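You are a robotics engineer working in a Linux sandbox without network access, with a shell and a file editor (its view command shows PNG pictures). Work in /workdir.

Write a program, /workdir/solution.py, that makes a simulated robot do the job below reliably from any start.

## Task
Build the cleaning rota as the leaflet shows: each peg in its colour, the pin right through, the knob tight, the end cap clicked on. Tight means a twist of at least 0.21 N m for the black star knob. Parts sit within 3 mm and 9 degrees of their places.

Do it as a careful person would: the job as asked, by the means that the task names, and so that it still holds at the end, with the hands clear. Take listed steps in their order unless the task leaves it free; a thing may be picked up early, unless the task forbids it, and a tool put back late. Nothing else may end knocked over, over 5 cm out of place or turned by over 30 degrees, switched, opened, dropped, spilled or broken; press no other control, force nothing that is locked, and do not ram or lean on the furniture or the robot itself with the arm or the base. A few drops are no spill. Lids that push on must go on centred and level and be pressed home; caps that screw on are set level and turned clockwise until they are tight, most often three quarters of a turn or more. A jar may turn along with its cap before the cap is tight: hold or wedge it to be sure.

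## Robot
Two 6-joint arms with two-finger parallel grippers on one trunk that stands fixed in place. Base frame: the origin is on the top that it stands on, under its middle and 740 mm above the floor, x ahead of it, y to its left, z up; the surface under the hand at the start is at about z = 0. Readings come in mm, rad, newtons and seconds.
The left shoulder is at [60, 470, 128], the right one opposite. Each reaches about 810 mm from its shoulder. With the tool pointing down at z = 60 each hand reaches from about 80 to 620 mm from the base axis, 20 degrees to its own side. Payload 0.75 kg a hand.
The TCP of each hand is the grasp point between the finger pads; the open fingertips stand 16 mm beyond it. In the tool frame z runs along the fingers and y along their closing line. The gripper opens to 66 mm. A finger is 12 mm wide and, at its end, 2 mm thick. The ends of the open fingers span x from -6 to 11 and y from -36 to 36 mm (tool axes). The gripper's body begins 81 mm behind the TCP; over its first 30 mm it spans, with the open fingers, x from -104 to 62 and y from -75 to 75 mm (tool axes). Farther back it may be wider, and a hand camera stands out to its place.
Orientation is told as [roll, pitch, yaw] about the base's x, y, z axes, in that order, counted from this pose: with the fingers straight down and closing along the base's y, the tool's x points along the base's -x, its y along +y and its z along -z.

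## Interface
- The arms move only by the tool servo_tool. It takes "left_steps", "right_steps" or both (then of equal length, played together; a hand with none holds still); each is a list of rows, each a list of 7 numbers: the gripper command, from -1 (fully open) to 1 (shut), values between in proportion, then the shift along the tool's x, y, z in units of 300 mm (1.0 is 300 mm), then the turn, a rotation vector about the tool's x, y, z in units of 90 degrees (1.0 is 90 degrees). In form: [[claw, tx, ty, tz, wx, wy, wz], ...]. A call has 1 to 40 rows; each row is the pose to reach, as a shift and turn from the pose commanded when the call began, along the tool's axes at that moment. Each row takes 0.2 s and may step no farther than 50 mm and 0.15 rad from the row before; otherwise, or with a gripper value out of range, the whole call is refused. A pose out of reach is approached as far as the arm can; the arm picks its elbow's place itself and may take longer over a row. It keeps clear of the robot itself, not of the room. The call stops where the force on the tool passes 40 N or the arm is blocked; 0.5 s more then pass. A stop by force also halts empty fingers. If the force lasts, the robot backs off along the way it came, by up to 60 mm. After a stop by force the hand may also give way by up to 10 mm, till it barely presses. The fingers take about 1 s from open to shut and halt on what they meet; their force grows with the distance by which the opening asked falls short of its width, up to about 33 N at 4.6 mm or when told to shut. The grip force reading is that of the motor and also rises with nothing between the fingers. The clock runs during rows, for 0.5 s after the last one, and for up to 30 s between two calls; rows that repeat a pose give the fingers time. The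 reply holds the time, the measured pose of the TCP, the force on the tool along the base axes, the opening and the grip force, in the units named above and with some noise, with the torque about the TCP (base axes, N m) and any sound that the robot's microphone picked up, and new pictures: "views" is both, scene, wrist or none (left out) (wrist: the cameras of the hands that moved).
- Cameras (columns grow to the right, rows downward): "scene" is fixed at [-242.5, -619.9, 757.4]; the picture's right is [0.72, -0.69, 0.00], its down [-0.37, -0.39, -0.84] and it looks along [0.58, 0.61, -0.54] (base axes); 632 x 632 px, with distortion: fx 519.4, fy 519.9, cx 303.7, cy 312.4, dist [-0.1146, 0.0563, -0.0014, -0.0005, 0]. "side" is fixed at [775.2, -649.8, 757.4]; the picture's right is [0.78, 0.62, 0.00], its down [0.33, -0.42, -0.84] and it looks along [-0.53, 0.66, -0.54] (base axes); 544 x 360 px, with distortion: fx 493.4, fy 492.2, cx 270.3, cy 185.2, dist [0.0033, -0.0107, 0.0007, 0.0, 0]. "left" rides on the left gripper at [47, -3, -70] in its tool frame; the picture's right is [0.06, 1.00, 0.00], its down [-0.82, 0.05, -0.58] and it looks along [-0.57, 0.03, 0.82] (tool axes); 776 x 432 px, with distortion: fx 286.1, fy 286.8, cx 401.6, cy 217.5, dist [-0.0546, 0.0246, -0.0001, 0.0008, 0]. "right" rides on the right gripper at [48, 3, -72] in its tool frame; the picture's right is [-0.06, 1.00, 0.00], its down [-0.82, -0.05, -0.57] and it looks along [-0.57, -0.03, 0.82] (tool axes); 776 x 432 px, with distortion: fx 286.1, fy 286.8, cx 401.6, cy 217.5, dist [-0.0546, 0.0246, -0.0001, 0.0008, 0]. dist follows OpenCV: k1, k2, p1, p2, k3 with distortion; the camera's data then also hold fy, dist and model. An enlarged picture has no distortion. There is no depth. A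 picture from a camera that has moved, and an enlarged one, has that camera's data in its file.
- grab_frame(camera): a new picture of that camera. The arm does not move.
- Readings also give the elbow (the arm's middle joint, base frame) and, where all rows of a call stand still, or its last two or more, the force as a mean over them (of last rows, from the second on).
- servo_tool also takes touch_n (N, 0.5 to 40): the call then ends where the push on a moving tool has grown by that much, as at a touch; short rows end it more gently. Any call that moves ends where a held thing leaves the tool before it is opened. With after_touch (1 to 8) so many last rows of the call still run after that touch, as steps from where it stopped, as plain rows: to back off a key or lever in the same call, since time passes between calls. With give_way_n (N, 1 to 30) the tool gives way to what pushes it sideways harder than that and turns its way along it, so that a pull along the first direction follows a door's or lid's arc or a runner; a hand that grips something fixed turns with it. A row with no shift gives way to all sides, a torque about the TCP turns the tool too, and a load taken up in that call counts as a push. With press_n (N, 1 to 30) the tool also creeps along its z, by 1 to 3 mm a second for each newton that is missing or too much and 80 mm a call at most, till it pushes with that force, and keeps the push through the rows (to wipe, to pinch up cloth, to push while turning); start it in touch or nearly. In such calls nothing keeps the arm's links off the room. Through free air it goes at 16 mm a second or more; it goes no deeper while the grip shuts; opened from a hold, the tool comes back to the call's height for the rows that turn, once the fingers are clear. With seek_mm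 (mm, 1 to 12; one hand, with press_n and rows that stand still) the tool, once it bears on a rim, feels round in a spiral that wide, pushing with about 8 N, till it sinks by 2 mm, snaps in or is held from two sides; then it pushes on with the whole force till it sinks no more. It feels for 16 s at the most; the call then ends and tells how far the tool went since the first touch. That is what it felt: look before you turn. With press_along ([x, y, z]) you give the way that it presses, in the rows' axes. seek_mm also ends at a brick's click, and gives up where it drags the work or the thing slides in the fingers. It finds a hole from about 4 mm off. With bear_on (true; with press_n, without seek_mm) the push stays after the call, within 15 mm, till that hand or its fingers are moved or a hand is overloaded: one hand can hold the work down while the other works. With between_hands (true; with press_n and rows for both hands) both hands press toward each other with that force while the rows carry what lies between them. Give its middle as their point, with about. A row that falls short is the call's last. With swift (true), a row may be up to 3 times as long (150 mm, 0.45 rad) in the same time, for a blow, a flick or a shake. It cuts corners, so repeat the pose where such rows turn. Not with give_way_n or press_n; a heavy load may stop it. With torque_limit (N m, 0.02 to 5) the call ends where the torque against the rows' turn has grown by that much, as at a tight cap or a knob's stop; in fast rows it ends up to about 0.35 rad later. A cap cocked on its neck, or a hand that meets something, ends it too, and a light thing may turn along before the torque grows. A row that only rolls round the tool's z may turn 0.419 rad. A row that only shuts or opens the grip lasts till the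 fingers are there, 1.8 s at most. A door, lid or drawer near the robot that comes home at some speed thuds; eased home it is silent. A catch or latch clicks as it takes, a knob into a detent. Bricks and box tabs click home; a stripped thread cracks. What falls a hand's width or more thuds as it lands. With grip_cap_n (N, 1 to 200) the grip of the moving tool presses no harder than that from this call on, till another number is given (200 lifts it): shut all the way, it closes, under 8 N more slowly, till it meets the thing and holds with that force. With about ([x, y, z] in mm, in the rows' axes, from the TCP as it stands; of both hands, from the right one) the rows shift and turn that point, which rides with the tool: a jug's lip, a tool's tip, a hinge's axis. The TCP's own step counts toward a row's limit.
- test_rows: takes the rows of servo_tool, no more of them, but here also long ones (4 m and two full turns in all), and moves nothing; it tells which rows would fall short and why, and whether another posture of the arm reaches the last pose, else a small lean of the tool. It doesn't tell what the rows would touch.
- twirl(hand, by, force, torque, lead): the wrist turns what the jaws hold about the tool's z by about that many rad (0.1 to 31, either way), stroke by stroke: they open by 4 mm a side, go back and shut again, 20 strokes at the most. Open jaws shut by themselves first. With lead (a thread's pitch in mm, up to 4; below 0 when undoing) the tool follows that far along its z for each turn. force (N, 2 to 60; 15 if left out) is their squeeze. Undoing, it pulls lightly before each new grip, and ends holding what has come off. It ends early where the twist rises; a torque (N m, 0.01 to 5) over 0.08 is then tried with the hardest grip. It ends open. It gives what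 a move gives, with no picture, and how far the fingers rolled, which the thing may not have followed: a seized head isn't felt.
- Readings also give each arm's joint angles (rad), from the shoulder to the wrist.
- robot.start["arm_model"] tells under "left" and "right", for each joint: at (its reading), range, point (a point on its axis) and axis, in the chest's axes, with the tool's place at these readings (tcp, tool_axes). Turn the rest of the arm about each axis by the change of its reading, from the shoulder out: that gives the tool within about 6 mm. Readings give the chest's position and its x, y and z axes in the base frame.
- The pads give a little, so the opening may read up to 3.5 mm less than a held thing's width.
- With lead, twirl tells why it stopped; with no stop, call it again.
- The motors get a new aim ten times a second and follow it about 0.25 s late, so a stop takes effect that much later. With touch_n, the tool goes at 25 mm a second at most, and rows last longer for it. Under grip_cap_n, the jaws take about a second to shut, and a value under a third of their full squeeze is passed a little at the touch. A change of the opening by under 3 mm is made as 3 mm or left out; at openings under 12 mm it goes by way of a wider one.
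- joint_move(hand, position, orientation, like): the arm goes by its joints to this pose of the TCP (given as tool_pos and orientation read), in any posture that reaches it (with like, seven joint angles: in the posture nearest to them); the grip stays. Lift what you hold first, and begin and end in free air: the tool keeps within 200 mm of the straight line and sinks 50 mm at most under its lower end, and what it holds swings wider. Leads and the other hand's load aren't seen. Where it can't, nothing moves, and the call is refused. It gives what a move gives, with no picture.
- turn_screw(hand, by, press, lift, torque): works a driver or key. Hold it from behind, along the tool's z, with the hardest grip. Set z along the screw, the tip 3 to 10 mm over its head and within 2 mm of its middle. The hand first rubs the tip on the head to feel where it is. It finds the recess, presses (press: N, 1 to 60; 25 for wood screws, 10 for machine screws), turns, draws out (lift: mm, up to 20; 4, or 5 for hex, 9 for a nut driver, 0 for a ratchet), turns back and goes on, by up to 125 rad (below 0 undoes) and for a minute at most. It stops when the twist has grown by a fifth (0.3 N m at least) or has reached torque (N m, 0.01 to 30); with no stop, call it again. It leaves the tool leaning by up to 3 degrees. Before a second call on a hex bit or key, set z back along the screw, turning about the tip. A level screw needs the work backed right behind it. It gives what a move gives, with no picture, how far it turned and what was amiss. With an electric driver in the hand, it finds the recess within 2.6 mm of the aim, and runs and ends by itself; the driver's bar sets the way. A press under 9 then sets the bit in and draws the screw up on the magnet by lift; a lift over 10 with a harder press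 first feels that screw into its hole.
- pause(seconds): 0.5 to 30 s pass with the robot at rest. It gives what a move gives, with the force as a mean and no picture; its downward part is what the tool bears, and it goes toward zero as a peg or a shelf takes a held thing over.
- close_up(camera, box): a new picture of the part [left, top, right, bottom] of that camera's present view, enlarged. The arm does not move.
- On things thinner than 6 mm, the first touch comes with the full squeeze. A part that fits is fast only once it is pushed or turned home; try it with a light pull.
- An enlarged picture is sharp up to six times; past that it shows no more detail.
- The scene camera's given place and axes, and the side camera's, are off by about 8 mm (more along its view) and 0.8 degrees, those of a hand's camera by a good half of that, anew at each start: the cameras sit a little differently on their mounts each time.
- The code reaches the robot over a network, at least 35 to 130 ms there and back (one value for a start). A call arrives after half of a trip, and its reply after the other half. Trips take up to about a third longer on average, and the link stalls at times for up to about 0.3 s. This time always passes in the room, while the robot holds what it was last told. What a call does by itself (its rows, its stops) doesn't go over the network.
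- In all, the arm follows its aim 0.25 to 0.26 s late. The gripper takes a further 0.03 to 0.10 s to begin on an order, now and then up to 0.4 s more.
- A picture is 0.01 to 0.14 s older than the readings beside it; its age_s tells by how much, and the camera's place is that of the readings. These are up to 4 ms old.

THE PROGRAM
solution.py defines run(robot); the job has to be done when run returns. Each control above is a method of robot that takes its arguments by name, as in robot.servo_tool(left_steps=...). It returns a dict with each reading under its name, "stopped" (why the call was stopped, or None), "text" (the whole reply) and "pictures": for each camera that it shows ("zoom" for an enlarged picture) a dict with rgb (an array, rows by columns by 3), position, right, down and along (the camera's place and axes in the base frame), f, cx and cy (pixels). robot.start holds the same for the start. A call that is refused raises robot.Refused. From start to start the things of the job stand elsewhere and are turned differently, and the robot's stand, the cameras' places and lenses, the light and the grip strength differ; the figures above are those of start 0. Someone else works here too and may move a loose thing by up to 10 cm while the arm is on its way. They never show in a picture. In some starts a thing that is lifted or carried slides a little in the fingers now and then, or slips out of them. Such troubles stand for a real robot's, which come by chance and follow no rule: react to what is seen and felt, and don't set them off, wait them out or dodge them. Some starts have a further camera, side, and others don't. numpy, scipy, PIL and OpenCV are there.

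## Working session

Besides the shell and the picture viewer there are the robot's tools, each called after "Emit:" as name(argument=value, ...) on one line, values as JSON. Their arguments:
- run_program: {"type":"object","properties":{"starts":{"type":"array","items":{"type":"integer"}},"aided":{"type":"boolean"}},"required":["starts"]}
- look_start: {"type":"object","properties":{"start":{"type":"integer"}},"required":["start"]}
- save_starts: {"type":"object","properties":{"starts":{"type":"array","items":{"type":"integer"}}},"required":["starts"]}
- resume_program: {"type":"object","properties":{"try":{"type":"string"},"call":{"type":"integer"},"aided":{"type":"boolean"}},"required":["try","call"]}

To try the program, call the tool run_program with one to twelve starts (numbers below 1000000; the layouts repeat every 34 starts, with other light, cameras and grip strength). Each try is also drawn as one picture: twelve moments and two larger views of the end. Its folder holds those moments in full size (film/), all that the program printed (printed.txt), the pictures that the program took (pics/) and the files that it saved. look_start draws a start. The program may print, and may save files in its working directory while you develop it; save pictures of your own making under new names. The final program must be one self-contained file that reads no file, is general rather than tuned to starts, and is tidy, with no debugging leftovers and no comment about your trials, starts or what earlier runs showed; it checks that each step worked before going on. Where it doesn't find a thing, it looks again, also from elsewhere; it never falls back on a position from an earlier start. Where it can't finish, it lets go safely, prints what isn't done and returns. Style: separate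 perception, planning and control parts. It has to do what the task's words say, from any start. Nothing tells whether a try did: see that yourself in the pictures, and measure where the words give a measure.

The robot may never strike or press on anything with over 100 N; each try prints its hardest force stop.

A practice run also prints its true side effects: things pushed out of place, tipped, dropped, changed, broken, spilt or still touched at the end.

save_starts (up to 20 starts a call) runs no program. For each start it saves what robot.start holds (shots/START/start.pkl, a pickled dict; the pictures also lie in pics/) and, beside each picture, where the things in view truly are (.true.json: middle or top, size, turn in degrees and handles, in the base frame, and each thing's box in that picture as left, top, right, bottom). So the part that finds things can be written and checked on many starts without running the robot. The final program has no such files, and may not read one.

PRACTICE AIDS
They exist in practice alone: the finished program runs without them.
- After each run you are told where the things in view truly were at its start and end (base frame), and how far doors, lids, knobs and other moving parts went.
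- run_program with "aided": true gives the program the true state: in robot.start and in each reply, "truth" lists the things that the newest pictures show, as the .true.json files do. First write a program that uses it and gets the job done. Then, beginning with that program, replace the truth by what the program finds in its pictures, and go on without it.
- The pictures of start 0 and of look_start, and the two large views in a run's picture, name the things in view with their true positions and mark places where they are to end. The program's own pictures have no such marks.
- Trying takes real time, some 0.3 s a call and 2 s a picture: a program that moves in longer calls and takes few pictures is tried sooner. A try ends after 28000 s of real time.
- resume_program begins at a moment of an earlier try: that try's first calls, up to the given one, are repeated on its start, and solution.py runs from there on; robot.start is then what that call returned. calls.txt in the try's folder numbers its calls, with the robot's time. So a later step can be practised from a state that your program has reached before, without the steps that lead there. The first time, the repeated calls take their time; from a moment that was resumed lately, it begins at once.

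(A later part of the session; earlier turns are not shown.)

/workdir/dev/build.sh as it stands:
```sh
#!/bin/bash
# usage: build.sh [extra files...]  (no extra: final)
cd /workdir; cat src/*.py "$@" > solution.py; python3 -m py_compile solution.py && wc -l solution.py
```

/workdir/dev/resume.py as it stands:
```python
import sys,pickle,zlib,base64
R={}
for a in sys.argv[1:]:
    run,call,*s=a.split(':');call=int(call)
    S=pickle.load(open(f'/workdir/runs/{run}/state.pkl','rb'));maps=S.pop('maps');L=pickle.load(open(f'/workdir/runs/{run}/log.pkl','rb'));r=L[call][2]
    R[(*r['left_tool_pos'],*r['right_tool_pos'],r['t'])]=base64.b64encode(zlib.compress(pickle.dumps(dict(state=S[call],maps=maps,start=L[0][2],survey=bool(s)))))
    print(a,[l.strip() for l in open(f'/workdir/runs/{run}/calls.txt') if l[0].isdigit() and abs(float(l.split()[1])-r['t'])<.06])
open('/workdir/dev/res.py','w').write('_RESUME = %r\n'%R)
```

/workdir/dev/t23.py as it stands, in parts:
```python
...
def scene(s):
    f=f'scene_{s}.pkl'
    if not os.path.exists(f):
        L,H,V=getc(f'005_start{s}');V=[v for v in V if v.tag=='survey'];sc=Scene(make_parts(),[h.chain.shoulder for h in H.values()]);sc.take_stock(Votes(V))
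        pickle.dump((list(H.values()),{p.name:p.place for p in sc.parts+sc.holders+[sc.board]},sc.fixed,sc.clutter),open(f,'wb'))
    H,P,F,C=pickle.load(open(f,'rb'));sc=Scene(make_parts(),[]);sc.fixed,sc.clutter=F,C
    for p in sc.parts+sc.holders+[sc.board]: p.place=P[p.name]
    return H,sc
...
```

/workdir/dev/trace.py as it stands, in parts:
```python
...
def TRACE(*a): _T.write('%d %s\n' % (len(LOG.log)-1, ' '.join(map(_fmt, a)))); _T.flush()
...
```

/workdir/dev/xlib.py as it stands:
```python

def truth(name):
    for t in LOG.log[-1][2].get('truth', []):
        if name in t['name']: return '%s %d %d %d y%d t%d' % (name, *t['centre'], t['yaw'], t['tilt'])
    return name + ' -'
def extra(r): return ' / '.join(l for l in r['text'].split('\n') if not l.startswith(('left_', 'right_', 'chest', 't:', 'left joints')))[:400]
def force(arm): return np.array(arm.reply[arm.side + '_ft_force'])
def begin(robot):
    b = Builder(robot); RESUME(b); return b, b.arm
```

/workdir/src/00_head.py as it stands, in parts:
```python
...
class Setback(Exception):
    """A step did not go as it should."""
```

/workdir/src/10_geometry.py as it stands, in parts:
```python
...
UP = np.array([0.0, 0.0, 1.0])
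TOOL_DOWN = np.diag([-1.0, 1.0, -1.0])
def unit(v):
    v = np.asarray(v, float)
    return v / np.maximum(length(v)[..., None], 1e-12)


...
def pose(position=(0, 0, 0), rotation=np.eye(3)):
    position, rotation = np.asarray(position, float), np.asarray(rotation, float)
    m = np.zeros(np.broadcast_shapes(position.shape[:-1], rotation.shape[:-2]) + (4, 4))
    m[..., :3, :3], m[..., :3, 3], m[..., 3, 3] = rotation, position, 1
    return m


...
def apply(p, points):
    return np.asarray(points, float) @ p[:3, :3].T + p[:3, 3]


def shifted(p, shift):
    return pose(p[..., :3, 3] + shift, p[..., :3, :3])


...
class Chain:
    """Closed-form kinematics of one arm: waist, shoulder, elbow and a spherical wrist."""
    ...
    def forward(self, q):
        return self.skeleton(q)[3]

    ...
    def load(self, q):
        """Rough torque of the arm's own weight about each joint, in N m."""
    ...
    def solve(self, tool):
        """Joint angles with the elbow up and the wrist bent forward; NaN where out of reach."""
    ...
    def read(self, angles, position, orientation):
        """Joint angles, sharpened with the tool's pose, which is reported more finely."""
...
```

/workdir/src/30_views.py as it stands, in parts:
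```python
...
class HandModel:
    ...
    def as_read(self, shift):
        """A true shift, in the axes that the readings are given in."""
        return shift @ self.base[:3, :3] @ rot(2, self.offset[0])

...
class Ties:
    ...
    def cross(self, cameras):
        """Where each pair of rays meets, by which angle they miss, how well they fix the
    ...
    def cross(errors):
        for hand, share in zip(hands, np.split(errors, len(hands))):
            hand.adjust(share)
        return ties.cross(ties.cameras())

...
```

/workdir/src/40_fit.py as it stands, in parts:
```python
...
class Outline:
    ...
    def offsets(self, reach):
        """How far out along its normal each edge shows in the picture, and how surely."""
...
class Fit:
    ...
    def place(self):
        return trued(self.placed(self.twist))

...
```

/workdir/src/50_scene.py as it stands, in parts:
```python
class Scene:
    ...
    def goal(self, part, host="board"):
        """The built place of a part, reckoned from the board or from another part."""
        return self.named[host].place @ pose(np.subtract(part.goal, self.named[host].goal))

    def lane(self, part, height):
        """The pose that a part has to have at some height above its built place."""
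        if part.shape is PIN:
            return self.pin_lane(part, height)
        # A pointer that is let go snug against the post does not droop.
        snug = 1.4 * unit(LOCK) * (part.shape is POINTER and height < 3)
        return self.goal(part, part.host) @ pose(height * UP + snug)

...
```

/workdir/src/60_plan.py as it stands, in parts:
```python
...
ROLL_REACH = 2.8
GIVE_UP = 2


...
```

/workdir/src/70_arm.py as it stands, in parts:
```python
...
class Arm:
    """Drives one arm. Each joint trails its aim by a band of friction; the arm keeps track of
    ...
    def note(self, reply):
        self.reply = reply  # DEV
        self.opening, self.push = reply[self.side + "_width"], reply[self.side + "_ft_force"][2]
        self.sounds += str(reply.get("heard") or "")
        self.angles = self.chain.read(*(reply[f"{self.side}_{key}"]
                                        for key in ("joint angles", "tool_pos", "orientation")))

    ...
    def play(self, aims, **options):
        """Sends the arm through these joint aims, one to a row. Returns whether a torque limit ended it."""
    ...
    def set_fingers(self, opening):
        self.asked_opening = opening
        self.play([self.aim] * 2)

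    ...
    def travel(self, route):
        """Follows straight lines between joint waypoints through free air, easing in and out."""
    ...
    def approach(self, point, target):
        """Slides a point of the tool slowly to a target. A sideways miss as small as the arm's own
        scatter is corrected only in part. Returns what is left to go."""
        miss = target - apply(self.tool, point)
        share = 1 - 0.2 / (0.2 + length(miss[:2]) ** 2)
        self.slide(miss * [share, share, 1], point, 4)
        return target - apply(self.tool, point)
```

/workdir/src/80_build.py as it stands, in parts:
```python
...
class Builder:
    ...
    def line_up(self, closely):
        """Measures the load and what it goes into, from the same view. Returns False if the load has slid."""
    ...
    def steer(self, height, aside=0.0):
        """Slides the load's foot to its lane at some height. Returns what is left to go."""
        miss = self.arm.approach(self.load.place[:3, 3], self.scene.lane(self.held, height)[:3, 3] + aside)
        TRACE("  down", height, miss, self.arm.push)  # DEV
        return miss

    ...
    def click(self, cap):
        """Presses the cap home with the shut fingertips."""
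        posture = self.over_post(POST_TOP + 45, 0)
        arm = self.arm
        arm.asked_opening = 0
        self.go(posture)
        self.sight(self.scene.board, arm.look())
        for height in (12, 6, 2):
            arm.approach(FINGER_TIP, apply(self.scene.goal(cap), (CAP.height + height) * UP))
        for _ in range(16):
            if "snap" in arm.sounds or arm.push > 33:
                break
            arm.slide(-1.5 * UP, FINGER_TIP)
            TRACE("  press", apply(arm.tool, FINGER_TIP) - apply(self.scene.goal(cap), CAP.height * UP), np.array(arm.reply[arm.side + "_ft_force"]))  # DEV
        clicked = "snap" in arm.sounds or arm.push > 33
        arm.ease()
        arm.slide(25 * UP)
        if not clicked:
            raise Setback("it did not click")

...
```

View /workdir/start0/pics/000_scene.png

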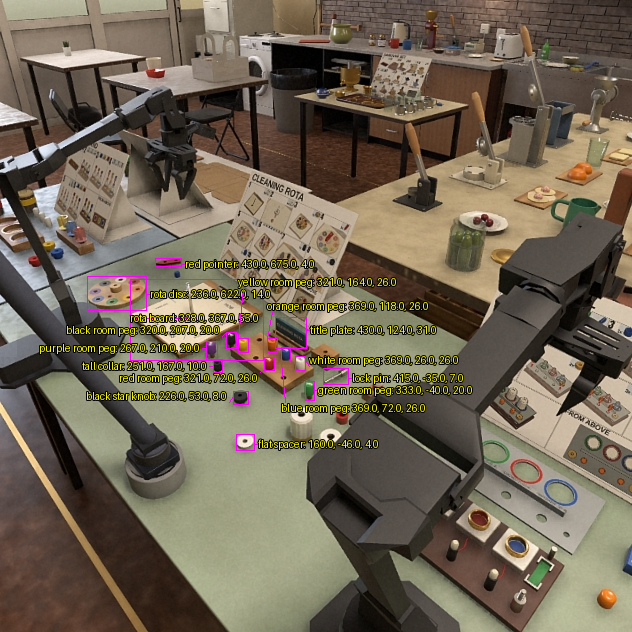

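```bash
cd /workdir && python3 - <<'E'
import re
p='src/80_build.py';s=open(p).read()
s=s.replace("        for _ in range(16):\n            part = self.scene.board","        for _ in range(ROUNDS):\n            part = self.scene.board")
open(p,'w').write(s)
p='src/60_plan.py';s=open(p).read()
s=s.replace("GIVE_UP = 2\n","GIVE_UP = 5\nROUNDS = 16\nROUNDS = 2  # DEV\n")
open(p,'w').write(s)
E
bash dev/build.sh dev/trace.py dev/xlib.py dev/res.py
```

```text
1879 solution.py
```

Emit:
resume_program(try="020_start0", call=234, aided=true)

```text
start 0: the program ran to its end; ended at 962 s after 293 calls; force stops 0; side effects: none; picture: runs/021_start0/film.png
truly, at the start (base frame, mm): rota board middle [328.0, 367.0, 55.0], turned -89.0 degrees; flat spacer middle [160.0, -46.0, 4.0], turned -175.0 degrees; rota disc middle [236.0, 622.0, 14.0], turned -61.0 degrees; red room peg middle [321.0, 72.0, 26.0], turned -90.0 degrees; orange room peg middle [369.0, 118.0, 26.0], turned -90.0 degrees; yellow room peg middle [321.0, 164.0, 26.0], turned -90.0 degrees; green room peg middle [333.0, -40.0, 20.0], turned 119.0 degrees; blue room peg middle [369.0, 72.0, 26.0], turned -90.0 degrees; purple room peg middle [267.0, 210.0, 20.0], turned 39.0 degrees; black room peg middle [320.0, 207.0, 20.0], turned 96.0 degrees; white room peg middle [369.0, 26.0, 26.0], turned -90.0 degrees; red pointer middle [430.0, 675.0, 4.0], turned -118.0 degrees; lock pin middle [415.0, -35.0, 7.0], turned 80.0 degrees; tall collar middle [251.0, 167.0, 10.0], turned -4.0 degrees; title plate middle [430.0, 124.0, 31.0], turned -90.0 degrees; black star knob middle [226.0, 53.0, 8.0], turned 11.0 degrees
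truly, at the end (base frame, mm): rota board middle [328.0, 366.0, 55.0], turned -89.0 degrees; flat spacer middle [318.0, 366.0, 22.0], turned -64.0 degrees; rota disc middle [319.0, 366.0, 40.0], turned -90.0 degrees; red room peg middle [470.0, 120.0, 11.0], turned 28.0 degrees; orange room peg middle [341.0, 313.0, 42.0], turned 137.0 degrees; yellow room peg middle [322.0, 210.0, 11.0], turned 85.0 degrees; green room peg middle [265.0, 344.0, 42.0], turned -78.0 degrees; blue room peg middle [95.0, 291.0, 11.0], turned 90.0 degrees; purple room peg middle [296.0, 420.0, 42.0], turned 54.0 degrees; black room peg middle [341.0, 420.0, 42.0], turned 173.0 degrees; white room peg middle [402.0, 172.0, 11.0], turned 7.0 degrees; red pointer middle [294.0, 366.0, 56.0], turned -88.0 degrees; lock pin middle [285.0, 366.0, 48.0], turned -101.0 degrees; tall collar middle [251.0, 167.0, 10.0], turned -4.0 degrees; title plate middle [431.0, 124.0, 31.0], turned -90.0 degrees; black star knob middle [226.0, 53.0, 8.0], turned 11.0 degrees
purple peg: not everything has stayed in its place
red peg: the fingers cannot get at it
Not done: red peg, yellow peg, blue peg, white peg, collar, knob, cap, plate
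```

```bash
cd /workdir/dev && python3 ev.py 021_start0 && grep -v -e 'track' -e 'held' -e zoom ../runs/021_start0/trace.txt | cut -c1-110 | head -90
```

```text
== 021_start0
   1 [l z124 w14] spacer(1) 158 412 18 111 0; disc(1) 82 -255 26 -28 0; pointer(1) -136 -308 52 27 11; pin(1) -109 224 93 130 -43
   2 [l z130 w14] pin(1) -21 175 4 49 -40
   4 [l z124 w14] pin(1) -2 2 -7 0 1
   10 [l z109 w14] pin(1) 0 0 -6 0 0
   11 [l z101 w14] pin(1) 0 -1 -8 0 0
   12 [l z94 w14] pin(1) 0 0 -6 0 0
   14 [l z81 w14] pin(1) 0 0 -8 0 0
   15 [l z81 w24] pin(1) 1 0 -7 0 -1
17 white L0 | 39 green L-15 | 61 red L0 | 83 blue L0 | 104 black L0 | 123 yellow L0 | 143 orange L0 | 163 purple L0
   182 [l z60 w19] red(1) 90 -229 -30 68 90; orange(1) -12 22 8 -84 90; yellow(1) 25 -91 -31 -161 89; blue(1) -130 -96 -19 114 174
182 SOUND thud
   183 [l z60 w30] red(1) 6 3 0 -2 0; orange(1) -99 -60 -18 -157 8; yellow(1) -1 -11 0 0 1; blue(1) -40 1 -12 73 -84; white(1) 29 -215 -34 40 81
   184 [l z104 w30] orange(1) -140 -38 -20 134 -8
   185 [l z104 w30] orange(1) -29 -1 0 0 0
194 SETBACK purple peg not everything has stayed in its place
254 orange L87> | 271 orange L53
291 SETBACK red peg the fingers cannot get at it
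293 END cpu 39 mem 491
7   down 45 [0.6 0.2 -0.5] 3.2
8   down 42.5 [-0.3 0.1 0.2] 4.1
9   down 38.5 [-0.7 0.1 0] 3.2
10   down 32.0 [-0.4 -0.1 -1.0] 3.2
11   down 25.5 [-0.1 0.3 0.5] 2.8
12   down 19.0 [0.4 0 0.2] 4.8
13   down 12.5 [0.3 0.3 -0.7] 4.0
14   down 6.0 [0.4 0.1 0.3] 4.4
17 WHITE PEG left 0.0 0.4  t490 cpu2
25   shut 19.4 [0.2 0.8 -2.0] [0.4 0.1 0.9]
33   down 19.5 [-1.2 -0.1 -0.6] 5.6
34   down 18.2 [-0.4 -0.8 0.7] 3.9
35   down 17 [0.3 -0.1 0.6] 3.0
36   down 1.5 [-0.6 0.9 -0.6] 4.3
39 GREEN PEG left -15.0 0.4  t522 cpu4
46   shut 19.4 [0.4 0.9 0.4] [0.3 0.9 -0.5]
55   down 19.5 [-1.1 -0.2 -0.4] 4.0
56   down 18.2 [-0.3 -1.0 0.9] 4.8
57   down 17 [0.2 0 0.2] -1.7
58   down 1.5 [-0.4 0.8 0.4] 4.7
61 RED PEG left 0.0 0.4  t554 cpu5
69   shut 19.4 [0.1 0 0.4] [0 0.2 -0.6]
77   down 19.5 [-0.3 -0.7 -0.3] 4.0
78   down 18.2 [-0.1 -0.7 -0.6] 4.4
79   down 17 [-0.3 -0.2 0.4] 5.0
80   down 1.5 [-0.4 0.6 0] 4.7
83 BLUE PEG left 0.0 0.6  t586 cpu7
90   shut 19.4 [-0.8 0.4 -1.1] [0.7 -0.1 0.3]
98   down 19.5 [-0.1 -0.5 -0.4] 5.9
99   down 18.2 [0.5 0 -0.6] 5.2
100   down 17 [0.2 0.2 0.7] 4.4
101   down 1.5 [-0.3 0 0.1] 4.3
104 BLACK PEG left 0.0 0.3  t616 cpu9
111   shut 19.4 [0 0.3 -1.5] [0.5 0.5 1.5]
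119   down 19.5 [0.2 0.2 -0.7] 3.9
120   down 1.5 [0.5 0.4 0.1] 5.2
123 YELLOW PEG left 0.0 0.4  t643 cpu10
130   shut 19.4 [0 -0.5 0.1] [-0.2 -0.4 -0.7]
138   down 19.5 [0.4 0.6 -0.6] 5.0
139   down 18.2 [0.2 0.3 -0.2] 4.2
140   down 1.5 [-1.1 0.3 0.2] 5.4
143 ORANGE PEG left 0.0 0.4  t671 cpu12
150   shut 19.4 [-0.5 -0.2 -0.7] [0.2 -0.4 0.5]
158   down 19.5 [0.5 -0.1 -0.3] 3.8
159   down 18.2 [-0.2 0.3 0.6] 3.6
160   down 1.5 [0.1 0.1 -0.7] 4.9
163 PURPLE PEG left 0.0 0.3  t698 cpu14
171   shut 19.4 [-0.3 0.4 -0.1] [0.4 0.2 -0.9]
179   down 19.5 [0.6 0.2 0.5] 4.4
180   down 18.2 [0.6 0 0] 4.8
181   down 17 [0.3 0.2 -0.6] 2.7
182 SOUND thud
182   down 1.5 [-1.1 -0.2 -0.2] 4.4
194 SETBACK purple peg not everything has stayed in its place
246 SURVEY 24
254 found red 0.70 ora 0.69 yel 0.75 blu 0.76 whi 0.41 col 0.69 kno 0.66 cap 0.89 pla 0.79
254 ORANGE PEG left 87.0 2.7 relay t886 cpu31
261   shut 19.4 [0.5 0.7 -0.2] [0.3 0.5 0.3]
271 ORANGE PEG left 53.0 1.4  t922 cpu34
278   shut 19.4 [-0.4 0.2 -0.8] [-0.4 0.5 -0.1]
287   down 19.5 [-0.2 0.3 0.5] 3.2
288   down 1.5 [-0.9 0.2 -0.9] 4.0
291 SETBACK red peg the fingers cannot get at it
293 END cpu 39 mem 491
```

```bash
cd /workdir/dev && grep -l grip_cap *.py; grep -c grip_cap ../runs/01[0-8]*/calls.txt; python3 - <<'E'
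import pickle,glob
for run in sorted(glob.glob('/workdir/runs/0[12]*')):
    try: L=pickle.load(open(run+'/log.pkl','rb'))
    except: continue
    caps={kw.get('grip_cap_n') for _,kw,r,_ in L}
    last=None;o=[]
    for n,(name,kw,r,tag) in enumerate(L):
        T={t['name']:t for t in r.get('truth',[])}
        if 'rota disc' in T and T['rota disc']['centre'][2] in(39,40,41):
            d=T['rota disc'];s=T.get('flat spacer')
            v=(int(d['yaw']),int(d['tilt']),int(s['yaw']) if s else (last[2] if last else None))
            if v!=last:o.append('%d:%s'%(n,','.join(map(str,v))))
            last=v
    print(run[-11:],caps,' '.join(o[:22]))
E
```

```text
../runs/010_start0/calls.txt:0
../runs/011_start0/calls.txt:0
../runs/012_start0/calls.txt:0
../runs/013_start0/calls.txt:0
../runs/014_start0/calls.txt:0
../runs/015_start0/calls.txt:0
../runs/016_start0/calls.txt:0
../runs/017_start0/calls.txt:0
../runs/018_start0/calls.txt:0
/010_start0 {None} 1:-89,0,-129 49:-89,0,-128
/011_start0 {None} 1:-89,0,None 93:-90,0,None 108:-92,0,None
/012_start0 {None} 1:-92,0,None
/013_start0 {None} 1:-89,0,None 12:-90,0,None 14:-89,0,None 20:-88,0,None 25:-87,0,None 37:-88,0,None 43:-87,0,None 49:-86,0,None 50:-85,0,None 54:-89,2,None 55:-90,3,None
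/014_start0 {None} 1:-89,0,None 26:-88,0,None 34:-88,1,None 35:-88,0,None
/015_start0 {None} 1:-89,0,None 4:-89,1,None 5:-88,0,None 10:-88,1,None 11:-90,0,None 12:-91,0,None 15:-91,1,None
/016_start0 {None} 1:-89,0,-128 17:-89,1,-128 19:-89,0,-128 57:-88,0,-128 65:-88,1,-128 66:-87,0,-128 67:-87,1,-128 68:-86,0,-128 72:-85,0,-127 73:-85,1,-127 74:-84,0,-127 75:-85,1,-127 76:-84,0,-127 77:-84,2,-127 78:-83,0,-127 79:-84,1,-127 80:-83,0,-127 81:-83,2,-127 82:-82,0,-127 83:-82,1,-127 84:-82,0,-127 85:-82,2,-127
/017_start0 {None} 1:-88,0,None 19:-88,2,None 20:-89,2,None 21:-89,0,None 26:-82,2,None 27:-85,2,None
/018_start0 {None} 1:-92,0,None
/019_start0 {None} 163:-89,0,179 275:-92,0,-180 293:-84,0,179 294:-91,0,179
/019_start1 {None} 109:-98,0,-144
/019_start2 {None} 213:-76,1,-68 214:-76,0,-68 280:-77,0,-68 281:-78,1,-69 282:-78,0,-69 304:-79,0,-69 326:-79,3,-69 327:-77,4,-68 328:-78,4,-68 333:-79,2,-68 334:-78,3,-68 336:-81,0,-68 338:-81,2,-68 341:-79,4,-67 342:-78,4,-67 343:-78,4,-66 344:-82,4,-67 346:-80,4,-67 350:-81,4,-67 352:-82,4,-68 354:-80,4,-67 357:-76,4,-66
/019_start3 {None} 121:-88,0,-167 192:-82,0,-167 193:-78,0,-167
/020_start0 {None} 163:-89,0,-64 246:-89,1,-64 247:-89,0,-64 259:-90,0,-64 299:-85,0,-64 328:-91,0,-64 401:-86,0,-64 787:-85,4,-64 795:-86,0,-64 797:-85,4,-64 800:-95,3,-64 803:-97,4,-66 805:-96,4,-66 806:-95,0,-66 904:-96,4,-67 906:-89,0,-61 907:-90,0,-61 939:-96,0,-59 940:-95,0,-59
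020_start12 {None} 192:-89,0,166 252:-90,0,166 283:-91,0,166 295:-91,0,165 307:-92,0,165 317:-93,0,165 408:-92,0,165 433:-92,2,165 434:-93,0,165 478:-93,4,164 479:-93,0,165 668:-87,4,166 669:-93,0,161 844:-94,0,161 853:-90,4,163 854:-90,0,163 1017:-90,1,163 1019:-90,0,163 1025:-87,4,163 1026:-88,1,163 1027:-90,0,163 1112:-90,1,163
/020_start2 {None} 141:-79,0,-54 265:-80,2,-54 266:-80,0,-54 286:-81,0,-55 294:-80,0,-55 295:-80,0,-54 296:-81,0,-55 427:-82,3,-55 428:-82,0,-55 451:-82,3,-55 452:-83,0,-56 474:-84,0,-56 475:-84,1,-57 476:-85,0,-57 488:-85,3,-57 489:-85,0,-57 510:-85,2,-57 511:-85,0,-57 606:-85,1,-57 608:-85,0,-57 620:-86,1,-57 621:-86,0,-57
/020_start4 {None} 
/020_start5 {None} 116:-90,0,152 298:-94,0,153 329:-88,0,153 356:-90,0,153 376:-90,0,155 451:-93,0,155 711:-94,4,155 713:-94,4,154 716:-95,4,154 723:-94,0,154 727:-94,4,154 733:-94,0,154 928:-94,3,154 929:-94,4,154 930:-94,1,153 931:-94,0,153 932:-93,0,153 1509:-93,4,154 1511:-93,0,154
/020_start7 {None} 137:165,0,78 314:167,0,77 352:166,0,77 392:167,0,77 413:166,0,77 585:167,0,77 665:166,0,77 666:166,0,78 826:166,1,78 827:166,0,78 987:163,0,78 1146:163,0,77 1214:162,0,77 1538:163,0,77
/021_start0 {None} 1:-89,0,-64 36:-90,0,-64 120:-89,0,-64 140:-88,0,-64 182:-90,0,-64
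```

```bash
cd /workdir/dev && python3 resume.py 021_start0:176 && cat > xb.py <<'E'

def pegs_out():
    return [t['name'].split()[0] for t in LOG.log[-1][2].get('truth', []) if 'room' in t['name'] and 'purple' not in t['name'] and (t['tilt'] > 10 or t['centre'][2] > 48)]
def _run(robot):
    b, arm = begin(robot)
    peg = b.held
    radial = unit((b.scene.goal(peg) - b.scene.board.place)[:3, 3] * [1, 1, 0])
    def go(h, off=0):
        miss = arm.approach(b.load.place[:3, 3], b.scene.lane(peg, h)[:3, 3] + off * radial)
        TRACE('>', h, 'rad %.1f tan %.1f' % (off - miss @ radial, -miss @ np.cross(UP, radial)), arm.opening, arm.reply['left_finger_force'], truth('disc'), truth('purple'), pegs_out())
    b.line_up(False); b.steer(23)
    for off in (1.5, -1.5, 2, -2, 1.5, -1.5):
        b.line_up(True)
        go(19.5); go(18); go(17); go(14.5)
        arm.play([arm.aim] * 3, grip_cap_n=1)
        for h in (11, 7, 3): go(h, off)
        go(3.5)
        for h in (8, 14): go(h)
        arm.play([arm.aim] * 3, grip_cap_n=200)
        go(23)
        if pegs_out(): break
E
cd .. && bash dev/build.sh dev/trace.py dev/xlib.py dev/xb.py dev/res.py
```

```text
021_start0:176 ['410 718.2 s servo_tool']
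1900 solution.py
```

Emit:
resume_program(try="021_start0", call=410, aided=true)

```text
start 0: the program ran to its end; ended at 783 s after 62 calls; force stops 0; side effects: rt peg purple is still touched; picture: runs/022_start0/film.png
truly, at the start (base frame, mm): rota board middle [328.0, 367.0, 55.0], turned -89.0 degrees; flat spacer middle [160.0, -46.0, 4.0], turned -175.0 degrees; rota disc middle [236.0, 622.0, 14.0], turned -61.0 degrees; red room peg middle [321.0, 72.0, 26.0], turned -90.0 degrees; orange room peg middle [369.0, 118.0, 26.0], turned -90.0 degrees; yellow room peg middle [321.0, 164.0, 26.0], turned -90.0 degrees; green room peg middle [333.0, -40.0, 20.0], turned 119.0 degrees; blue room peg middle [369.0, 72.0, 26.0], turned -90.0 degrees; purple room peg middle [267.0, 210.0, 20.0], turned 39.0 degrees; black room peg middle [320.0, 207.0, 20.0], turned 96.0 degrees; white room peg middle [369.0, 26.0, 26.0], turned -90.0 degrees; red pointer middle [430.0, 675.0, 4.0], turned -118.0 degrees; lock pin middle [415.0, -35.0, 7.0], turned 80.0 degrees; tall collar middle [251.0, 167.0, 10.0], turned -4.0 degrees; title plate middle [430.0, 124.0, 31.0], turned -90.0 degrees; black star knob middle [226.0, 53.0, 8.0], turned 11.0 degrees
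truly, at the end (base frame, mm): rota board middle [329.0, 366.0, 55.0], turned -89.0 degrees; rota disc middle [319.0, 367.0, 40.0], turned -88.0 degrees; red room peg middle [361.0, 207.0, 10.0], turned -171.0 degrees; orange room peg middle [109.0, 359.0, 10.0], turned -26.0 degrees; yellow room peg middle [64.0, 8.0, 10.0], turned -135.0 degrees; green room peg middle [266.0, 343.0, 41.0], turned 103.0 degrees; blue room peg middle [266.0, 387.0, 41.0], turned 37.0 degrees; purple room peg middle [296.0, 420.0, 61.0], turned 51.0 degrees; black room peg middle [404.0, 421.0, 29.0], turned -61.0 degrees; white room peg middle [428.0, 537.0, 20.0], turned -29.0 degrees; red pointer middle [295.0, 367.0, 56.0], turned -94.0 degrees; lock pin middle [286.0, 367.0, 48.0], turned -104.0 degrees; tall collar middle [251.0, 167.0, 10.0], turned -4.0 degrees; title plate middle [430.0, 124.0, 31.0], turned -90.0 degrees; black star knob middle [226.0, 53.0, 8.0], turned 11.0 degrees; end cap middle [409.0, 588.0, 8.0], turned 82.0 degrees
```

```bash
cd /workdir && grep -v -e 'track' -e 'held' -e zoom runs/022_start0/trace.txt | cut -c1-120
```

```text
2   down 23 [0.1 -0.2 0.6] -3.2
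5 > 19.5 rad -0.4 tan 0.0 19.4 33.5 disc 319 366 40 y-88 t0 purple 295 419 61 y55 t0 []
6 > 18 rad -0.1 tan 0.4 19.4 33.0 disc 319 366 40 y-88 t0 purple 295 419 60 y55 t0 []
7 > 17 rad 0.3 tan -0.3 19.4 33.1 disc 319 366 40 y-88 t0 purple 295 420 59 y55 t0 []
8 > 14.5 rad 0.2 tan -0.4 19.4 32.6 disc 319 366 40 y-88 t0 purple 295 419 56 y55 t0 []
10 > 11 rad 1.2 tan -0.4 20.5 3.3 disc 319 367 40 y-89 t0 purple 295 420 52 y55 t0 []
11 > 7 rad 1.6 tan -0.2 20.5 3.2 disc 319 367 40 y-89 t0 purple 295 421 50 y54 t1 []
12 > 3 rad 1.4 tan -0.5 20.5 3.2 disc 319 367 40 y-88 t0 purple 295 421 44 y54 t1 []
13 > 3.5 rad 1.7 tan 0.6 20.5 3.5 disc 319 367 40 y-88 t0 purple 294 420 45 y54 t1 []
14 > 8 rad -0.4 tan -0.8 20.5 3.2 disc 319 367 40 y-89 t0 purple 296 419 50 y54 t1 []
15 > 14 rad -0.2 tan -0.3 20.5 3.5 disc 319 367 40 y-89 t0 purple 296 419 54 y54 t2 []
17 > 23 rad 0.1 tan -0.0 19.4 30.2 disc 319 366 40 y-89 t0 purple 295 419 64 y54 t1 []
20 > 19.5 rad -0.3 tan 0.3 19.4 30.7 disc 319 366 40 y-89 t0 purple 296 419 62 y54 t1 []
21 > 18 rad -0.6 tan -0.9 19.4 29.9 disc 319 366 40 y-89 t0 purple 297 419 59 y54 t0 []
22 > 17 rad 0.1 tan -0.1 19.4 29.7 disc 319 366 40 y-89 t0 purple 296 420 58 y54 t0 []
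23 > 14.5 rad 0.1 tan 0.1 19.4 29.8 disc 319 366 40 y-89 t0 purple 296 420 55 y54 t0 []
25 > 11 rad -0.8 tan 0.3 20.1 3.6 disc 319 366 40 y-89 t0 purple 296 419 53 y54 t1 []
26 > 7 rad -1.4 tan -0.7 20.5 3.4 disc 319 366 40 y-89 t0 purple 297 419 48 y53 t3 []
27 > 3 rad -1.3 tan 0.2 20.5 3.0 disc 319 366 40 y-89 t0 purple 296 419 45 y52 t3 []
28 > 3.5 rad -0.9 tan -0.1 20.5 3.0 disc 319 366 40 y-89 t0 purple 296 419 45 y52 t3 []
29 > 8 rad -0.3 tan -0.9 20.5 3.0 disc 319 366 40 y-89 t0 purple 297 420 49 y52 t3 []
30 > 14 rad 0.4 tan 0.3 20.5 3.2 disc 319 367 40 y-89 t0 purple 296 420 54 y52 t3 []
32 > 23 rad 1.0 tan -0.3 19.4 30.1 disc 319 367 40 y-89 t0 purple 296 421 64 y52 t3 []
35 > 19.5 rad -0.2 tan -0.3 19.4 30.0 disc 319 367 40 y-89 t0 purple 297 419 62 y52 t2 []
36 > 18 rad -0.7 tan 0.2 19.4 29.7 disc 319 367 40 y-89 t0 purple 296 419 59 y52 t2 []
37 > 17 rad -0.5 tan 0.2 19.4 29.8 disc 319 367 40 y-89 t0 purple 296 419 59 y52 t2 []
38 > 14.5 rad 0.5 tan -0.0 19.4 29.9 disc 319 367 40 y-89 t0 purple 296 420 56 y52 t2 []
40 > 11 rad 0.7 tan 0.4 20.1 3.2 disc 319 367 40 y-88 t0 purple 295 420 53 y52 t2 []
41 > 7 rad 1.9 tan 0.4 20.1 3.1 disc 318 367 40 y-89 t0 purple 295 421 48 y52 t1 []
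42 > 3 rad 2.3 tan -0.1 20.1 3.3 disc 318 368 40 y-89 t0 purple 295 422 45 y52 t1 []
43 > 3.5 rad 0.9 tan 0.3 20.1 3.0 disc 318 368 40 y-89 t0 purple 296 420 45 y52 t1 []
44 > 8 rad -0.8 tan -1.5 20.1 3.4 disc 319 367 40 y-90 t0 purple 298 419 50 y52 t2 []
45 > 14 rad 0.1 tan -0.3 20.1 3.4 disc 319 366 40 y-90 t0 purple 297 420 54 y52 t3 []
47 > 23 rad 0.5 tan 0.4 19.4 30.3 disc 319 366 40 y-89 t0 purple 296 420 63 y52 t3 []
50 > 19.5 rad 0.4 tan 0.3 19.4 30.0 disc 319 366 40 y-89 t0 purple 296 420 62 y52 t2 []
51 > 18 rad 1.0 tan 0.2 19.4 30.6 disc 319 366 40 y-89 t0 purple 296 420 59 y52 t2 []
52 > 17 rad 0.0 tan -0.7 19.4 30.5 disc 319 366 40 y-89 t0 purple 297 420 58 y52 t2 []
53 > 14.5 rad -0.6 tan -0.4 19.4 29.8 disc 319 366 40 y-89 t0 purple 297 419 56 y52 t2 []
55 > 11 rad -1.2 tan -0.2 20.5 2.5 disc 319 367 40 y-88 t0 purple 297 419 51 y51 t6 ['red', 'yellow', 'black', 'white']
56 > 7 rad -1.7 tan 0.1 20.5 2.6 disc 319 367 40 y-89 t0 purple 296 419 46 y51 t7 ['red', 'yellow', 'black', 'white']
57 > 3 rad -2.3 tan 0.4 20.5 2.8 disc 320 366 40 y-87 t0 purple 295 418 42 y51 t0 ['red', 'orange', 'yellow', 'black', '
58 > 3.5 rad -1.0 tan -0.8 20.5 2.6 disc 319 367 40 y-88 t0 purple 295 420 43 y51 t1 ['red', 'orange', 'yellow', 'black'
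59 > 8 rad -0.5 tan 0.2 20.5 2.7 disc 319 367 40 y-88 t0 purple 295 420 46 y51 t1 ['red', 'orange', 'yellow', 'black', '
60 > 14 rad 0.5 tan 0.5 20.5 2.8 disc 319 367 40 y-88 t0 purple 294 421 53 y51 t2 ['red', 'orange', 'yellow', 'black', '
62 > 23 rad -0.5 tan -0.2 19.4 30.0 disc 319 367 40 y-88 t0 purple 296 420 61 y51 t2 ['red', 'orange', 'yellow', 'black'
62 END cpu 3 mem 132
```

```bash
cd /workdir/dev && cat >> xlib.py <<'E'
_PREV = {}
def kicked(but='purple'):
    o = []
    for t in LOG.log[-1][2].get('truth', []):
        n = t['name'].split()[0]
        if 'room' in t['name'] and n != but:
            v = np.r_[t['centre'], t['yaw'], t['tilt']]
            if n in _PREV and 39 < _PREV[n][2] < 44 and _PREV[n][4] < 10:
                d = v - _PREV[n]; d[3] = (d[3] + 180) % 360 - 180
                if abs(d[:3]).max() > 3 or abs(d[3]) > 3: o.append('%s%s' % (n[:3], '!' if abs(d[:3]).max() > 8 else '%d' % d[3]))
            _PREV[n] = v
    return o
def seated(): return sum(39 < v[2] < 44 and v[4] < 10 for v in _PREV.values())
def watch(*a):
    if k := kicked(): TRACE('KICK', *a, k, truth('disc'), truth('purple'))
    if seated() < 2: raise Setback('gone')
E
cat > xb.py <<'E'

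def _run(robot):
    b, arm = begin(robot)
    peg = b.held
    foot = lambda h: arm.approach(b.load.place[:3, 3], b.scene.lane(peg, h)[:3, 3])
    b.line_up(False); foot(23); b.line_up(True)
    for h in (19.5, 18, 17, 14, 11, 8, 5, 2, 0.8): foot(h); watch('in', h)
    arm.set_fingers(26); watch('rel')
    for h in (2, 4, 7, 11):
        hs = []
        for k in range(14):
            z0 = -foot(0)[2]; watch('down', h, k)
            arm.asked_opening = 0; arm.play([arm.aim] * 2, grip_cap_n=1); watch('shut', h, k)
            z1 = h + z0 - foot(h + z0)[2]; watch('up', h, k); hs.append(z1 - z0)
            if k < 1: TRACE(arm.opening, arm.reply['left_finger_force'], truth('purple'))
            arm.set_fingers(26); watch('DROP', h, k, z1 - z0)
        TRACE('done', h, np.array(hs), truth('disc'), truth('purple'), seated())
E
cd .. && bash dev/build.sh dev/trace.py dev/xlib.py dev/xb.py dev/res.py
```

```text
1912 solution.py
```

Emit:
resume_program(try="021_start0", call=410, aided=true)

```text
start 0: the program ran to its end; ended at 855 s after 106 calls; force stops 0; side effects: rt peg green is still touched; picture: runs/023_start0/film.png
truly, at the start (base frame, mm): rota board middle [328.0, 367.0, 55.0], turned -89.0 degrees; flat spacer middle [160.0, -46.0, 4.0], turned -175.0 degrees; rota disc middle [236.0, 622.0, 14.0], turned -61.0 degrees; red room peg middle [321.0, 72.0, 26.0], turned -90.0 degrees; orange room peg middle [369.0, 118.0, 26.0], turned -90.0 degrees; yellow room peg middle [321.0, 164.0, 26.0], turned -90.0 degrees; green room peg middle [333.0, -40.0, 20.0], turned 119.0 degrees; blue room peg middle [369.0, 72.0, 26.0], turned -90.0 degrees; purple room peg middle [267.0, 210.0, 20.0], turned 39.0 degrees; black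 room peg middle [320.0, 207.0, 20.0], turned 96.0 degrees; white room peg middle [369.0, 26.0, 26.0], turned -90.0 degrees; red pointer middle [430.0, 675.0, 4.0], turned -118.0 degrees; lock pin middle [415.0, -35.0, 7.0], turned 80.0 degrees; tall collar middle [251.0, 167.0, 10.0], turned -4.0 degrees; title plate middle [430.0, 124.0, 31.0], turned -90.0 degrees; black star knob middle [226.0, 53.0, 8.0], turned 11.0 degrees
truly, at the end (base frame, mm): rota board middle [329.0, 367.0, 55.0], turned -89.0 degrees; rota disc middle [319.0, 366.0, 40.0], turned -90.0 degrees; red room peg middle [374.0, 342.0, 49.0], turned -74.0 degrees; orange room peg middle [341.0, 312.0, 41.0], turned 126.0 degrees; yellow room peg middle [296.0, 312.0, 42.0], turned -163.0 degrees; green room peg middle [181.0, 457.0, 20.0], turned 127.0 degrees; blue room peg middle [224.0, 355.0, 39.0], turned -77.0 degrees; purple room peg middle [295.0, 421.0, 47.0], turned -21.0 degrees; black room peg middle [311.0, 397.0, 49.0], turned 130.0 degrees; white room peg middle [351.0, 405.0, 49.0], turned -9.0 degrees; red pointer middle [294.0, 365.0, 57.0], turned -84.0 degrees; lock pin middle [286.0, 364.0, 48.0], turned -100.0 degrees; tall collar middle [251.0, 167.0, 10.0], turned -4.0 degrees; title plate middle [430.0, 124.0, 31.0], turned -90.0 degrees; black star knob middle [226.0, 53.0, 8.0], turned 11.0 degrees; end cap middle [409.0, 588.0, 8.0], turned 82.0 degrees
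 recent call last):
  File "solution.py", line 1865, in run
    try: _run(LOG)
         ~~~~^^^^^
  File "solution.py", line 1910, in _run
    arm.set_fingers(26); watch('DROP', h, k, z1 - z0)
                         ~~~~~^^^^^^^^^^^^^^^^^^^^^^^
  File "solution.py", line 1894, in watch
    if seated() < 2: raise Setback('gone')
                     ^^^^^^^^^^^^^^^^^^^^^
<run_path>.Setback: gone
```

```bash
cd /workdir && grep -v -e 'track' -e 'held' -e zoom -e '^ ' runs/023_start0/trace.txt | cut -c1-170
```

```text
17 20.5 3.3 purple 294 420 44 y54 t1
70 done 2 [2.5 1.0 1.4 3.3 1.8 1.5 2.2 2.2 1.3 2.1 1.6 1.7 1.3 1.6] disc 318 368 40 y-87 t0 purple 293 420 42 y49 t0 7
73 20.5 3.7 purple 293 421 46 y49 t1
106 SOUND thud
106 KICK DROP 4 8 4.1 ['red!', 'ora-162', 'yel-40', 'gre!', 'blu!', 'bla!', 'whi!'] disc 318 366 40 y-90 t0 purple 296 422 49 y-14 t9
106 CRASH Traceback (most recent call last):
<run_path>.Setback: gone

106 END cpu 1 mem 127
```

```bash
cd /workdir
cd dev && cat > xc.py <<'E'

def _run(robot):
    arm = Arm(robot, 'left')
    arm.travel([arm.chain.solve(pose([320, 380, 175], TOOL_DOWN))])
    def call(zs, e=0.0):
        r = robot.servo_tool(left_steps=[[-1, e * z / 300, e * z / 300, z / 300, 0, 0, 0] for z in zs]); return r
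    for name, zs, e in (('A', [15], 0), ('B', np.linspace(3, 15, 5), 0), ('C', np.linspace(.5, 15, 30), 0), ('D', np.linspace(3, 15, 5), 0.03), ('D1', [15], 0.03)):
        P = []
        for k in range(14 if name == 'C' else 24):
            call([-15], e); P.append(call(list(map(float, zs)), e)['left_tool_pos'])
        P = np.array(P)[1:]
        TRACE(name, *['%.2f' % v for lag in (1, 4) for v in (P[lag:] - P[:-lag]).std(0)])
    P = []
    for k in range(20):
        robot.joint_move(hand='left', position=[320, 380, 190], orientation=[0, 0, 0]); r = robot.joint_move(hand='left', position=[320, 380, 175], orientation=[0, 0, 0]); P.append(r['left_tool_pos'])
    P = np.array(P)[1:]
    TRACE('J', *['%.2f' % v for lag in (1, 4) for v in (P[lag:] - P[:-lag]).std(0)], P.mean(0), r['t'] - LOG.log[-2][2]['t'], extra(r))
    _ST['maps'] = []
E
cd .. && bash dev/build.sh dev/trace.py dev/xlib.py dev/xc.py; grep -l joint_move dev/*.py
```

```text
1912 solution.py
dev/xc.py
```

Emit:
run_program(starts=[0], aided=true)

```text
start 0: the program ran to its end; ended at 325 s after 261 calls; force stops 0; side effects: none; picture: runs/024_start0/film.png
truly, at the start (base frame, mm): rota board middle [328.0, 367.0, 55.0], turned -89.0 degrees; flat spacer middle [160.0, -46.0, 4.0], turned -175.0 degrees; rota disc middle [236.0, 622.0, 14.0], turned -61.0 degrees; red room peg middle [321.0, 72.0, 26.0], turned -90.0 degrees; orange room peg middle [369.0, 118.0, 26.0], turned -90.0 degrees; yellow room peg middle [321.0, 164.0, 26.0], turned -90.0 degrees; green room peg middle [333.0, -40.0, 20.0], turned 119.0 degrees; blue room peg middle [369.0, 72.0, 26.0], turned -90.0 degrees; purple room peg middle [267.0, 210.0, 20.0], turned 39.0 degrees; black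 room peg middle [320.0, 207.0, 20.0], turned 96.0 degrees; white room peg middle [369.0, 26.0, 26.0], turned -90.0 degrees; red pointer middle [430.0, 675.0, 4.0], turned -118.0 degrees; lock pin middle [415.0, -35.0, 7.0], turned 80.0 degrees; tall collar middle [251.0, 167.0, 10.0], turned -4.0 degrees; title plate middle [430.0, 124.0, 31.0], turned -90.0 degrees; black star knob middle [226.0, 53.0, 8.0], turned 11.0 degrees
truly, at the end (base frame, mm): rota board middle [328.0, 367.0, 55.0], turned -89.0 degrees; flat spacer middle [160.0, -46.0, 4.0], turned -175.0 degrees; rota disc middle [236.0, 622.0, 14.0], turned -61.0 degrees; red room peg middle [321.0, 72.0, 26.0], turned -90.0 degrees; orange room peg middle [369.0, 118.0, 26.0], turned -90.0 degrees; yellow room peg middle [321.0, 164.0, 26.0], turned -90.0 degrees; green room peg middle [333.0, -40.0, 20.0], turned 119.0 degrees; blue room peg middle [369.0, 72.0, 26.0], turned -90.0 degrees; purple room peg middle [267.0, 210.0, 20.0], turned 39.0 degrees; black room peg middle [320.0, 207.0, 20.0], turned 96.0 degrees; white room peg middle [369.0, 26.0, 26.0], turned -90.0 degrees; red pointer middle [430.0, 675.0, 4.0], turned -118.0 degrees; lock pin middle [415.0, -35.0, 7.0], turned 80.0 degrees; tall collar middle [251.0, 167.0, 10.0], turned -4.0 degrees; title plate middle [430.0, 124.0, 31.0], turned -90.0 degrees; black star knob middle [226.0, 53.0, 8.0], turned 11.0 degrees
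```

```bash
cd /workdir && cat runs/024_start0/trace.txt | cut -c1-300
```

```text
49 A 0.64 0.29 0.78 0.86 0.44 1.20
97 B 0.45 0.21 0.54 0.52 0.24 0.72
125 C 0.43 0.18 0.70 0.36 0.13 0.55
173 D 0.46 0.19 0.85 0.40 0.27 0.70
221 D1 0.62 0.32 0.75 0.66 0.31 0.82
261 J 0.24 0.16 0.28 0.24 0.17 0.31 [319.1 380.0 174.5] 0.8 
261 END cpu 1 mem 97
```

```bash
cd /workdir/dev && cat >> xlib.py <<'E'
def jmove(arm, aim):
    tool = arm.chain.forward(aim)
    like = np.zeros(7); like[Chain.JOINTS] = aim * arm.chain.sign
    r = arm.robot.joint_move(hand=arm.side, position=tool[:3, 3].tolist(), orientation=Rotation.from_matrix(tool[:3, :3] @ TOOL_DOWN).as_euler('xyz').tolist(), like=like.tolist())
    arm.note(r)
    if r['stopped']: TRACE('STOP', r['stopped'])
    arm.aim, arm.slack = aim, np.clip(arm.slack + (aim - arm.aim) / arm.band(aim), -1, 1)
def jslide(arm, shift, point):
    band, jacobian = arm.band(arm.angles), arm.chain.jacobian(arm.angles, point)
    per_mm, order = np.linalg.inv(jacobian)[:, :3], np.zeros(3)
    for _ in range(60):
        pull = arm.slack * band + per_mm @ order
        moved = pull - np.clip(pull, -band, band)
        order += 0.7 * (arm.hand.as_read(shift) - jacobian[:3] @ moved)
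    jmove(arm, arm.chain.solve(shifted(arm.chain.forward(arm.aim), order)))
def f2(v): return '[' + ' '.join('%.2f' % x for x in v) + ']'
E
cat > xb.py <<'E'

def _run(robot):
    b, arm = begin(robot)
    peg = b.held
    def foot(h):
        p, t = b.load.place[:3, 3], b.scene.lane(peg, h)[:3, 3]; t0 = arm.reply['t']
        jslide(arm, t - apply(arm.tool, p), p); watch(h)
        TRACE(h, f2(t - apply(arm.tool, p)), (arm.aim - arm.angles) * 1e3, arm.slack * arm.band(arm.angles) * 1e3, arm.reply['t'] - t0)
    b.line_up(False); foot(26); foot(23); b.line_up(True)
    for h in (21, 19.5, 18, 17, 17, 14, 11, 8, 5, 3, 2, 1.5, 1, 5, 10, 15, 20, 25, 21, 17): foot(h)
E
cd .. && bash dev/build.sh dev/trace.py dev/xlib.py dev/xb.py dev/res.py
```

```text
1921 solution.py
```

Emit:
resume_program(try="021_start0", call=410, aided=true)

```text
start 0: the program ran to its end; ended at 738 s after 25 calls; force stops 0; side effects: rt peg purple is still touched; picture: runs/025_start0/film.png
truly, at the start (base frame, mm): rota board middle [328.0, 367.0, 55.0], turned -89.0 degrees; flat spacer middle [160.0, -46.0, 4.0], turned -175.0 degrees; rota disc middle [236.0, 622.0, 14.0], turned -61.0 degrees; red room peg middle [321.0, 72.0, 26.0], turned -90.0 degrees; orange room peg middle [369.0, 118.0, 26.0], turned -90.0 degrees; yellow room peg middle [321.0, 164.0, 26.0], turned -90.0 degrees; green room peg middle [333.0, -40.0, 20.0], turned 119.0 degrees; blue room peg middle [369.0, 72.0, 26.0], turned -90.0 degrees; purple room peg middle [267.0, 210.0, 20.0], turned 39.0 degrees; black room peg middle [320.0, 207.0, 20.0], turned 96.0 degrees; white room peg middle [369.0, 26.0, 26.0], turned -90.0 degrees; red pointer middle [430.0, 675.0, 4.0],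 turned -118.0 degrees; lock pin middle [415.0, -35.0, 7.0], turned 80.0 degrees; tall collar middle [251.0, 167.0, 10.0], turned -4.0 degrees; title plate middle [430.0, 124.0, 31.0], turned -90.0 degrees; black star knob middle [226.0, 53.0, 8.0], turned 11.0 degrees
truly, at the end (base frame, mm): rota board middle [328.0, 367.0, 55.0], turned -89.0 degrees; rota disc middle [319.0, 366.0, 40.0], turned -88.0 degrees; red room peg middle [374.0, 346.0, 41.0], turned -37.0 degrees; orange room peg middle [343.0, 313.0, 41.0], turned -72.0 degrees; yellow room peg middle [299.0, 312.0, 41.0], turned -114.0 degrees; green room peg middle [267.0, 342.0, 42.0], turned -149.0 degrees; blue room peg middle [265.0, 386.0, 42.0], turned -97.0 degrees; purple room peg middle [295.0, 419.0, 59.0], turned 55.0 degrees; black room peg middle [339.0, 420.0, 42.0], turned 150.0 degrees; white room peg middle [372.0, 390.0, 42.0], turned -5.0 degrees; red pointer middle [294.0, 366.0, 56.0], turned -89.0 degrees; lock pin middle [286.0, 366.0, 48.0], turned -101.0 degrees; tall collar middle [251.0, 167.0, 10.0], turned -4.0 degrees; title plate middle [430.0, 124.0, 31.0], turned -90.0 degrees; black star knob middle [226.0, 53.0, 8.0], turned 11.0 degrees; end cap middle [409.0, 588.0, 8.0], turned 82.0 degrees
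```

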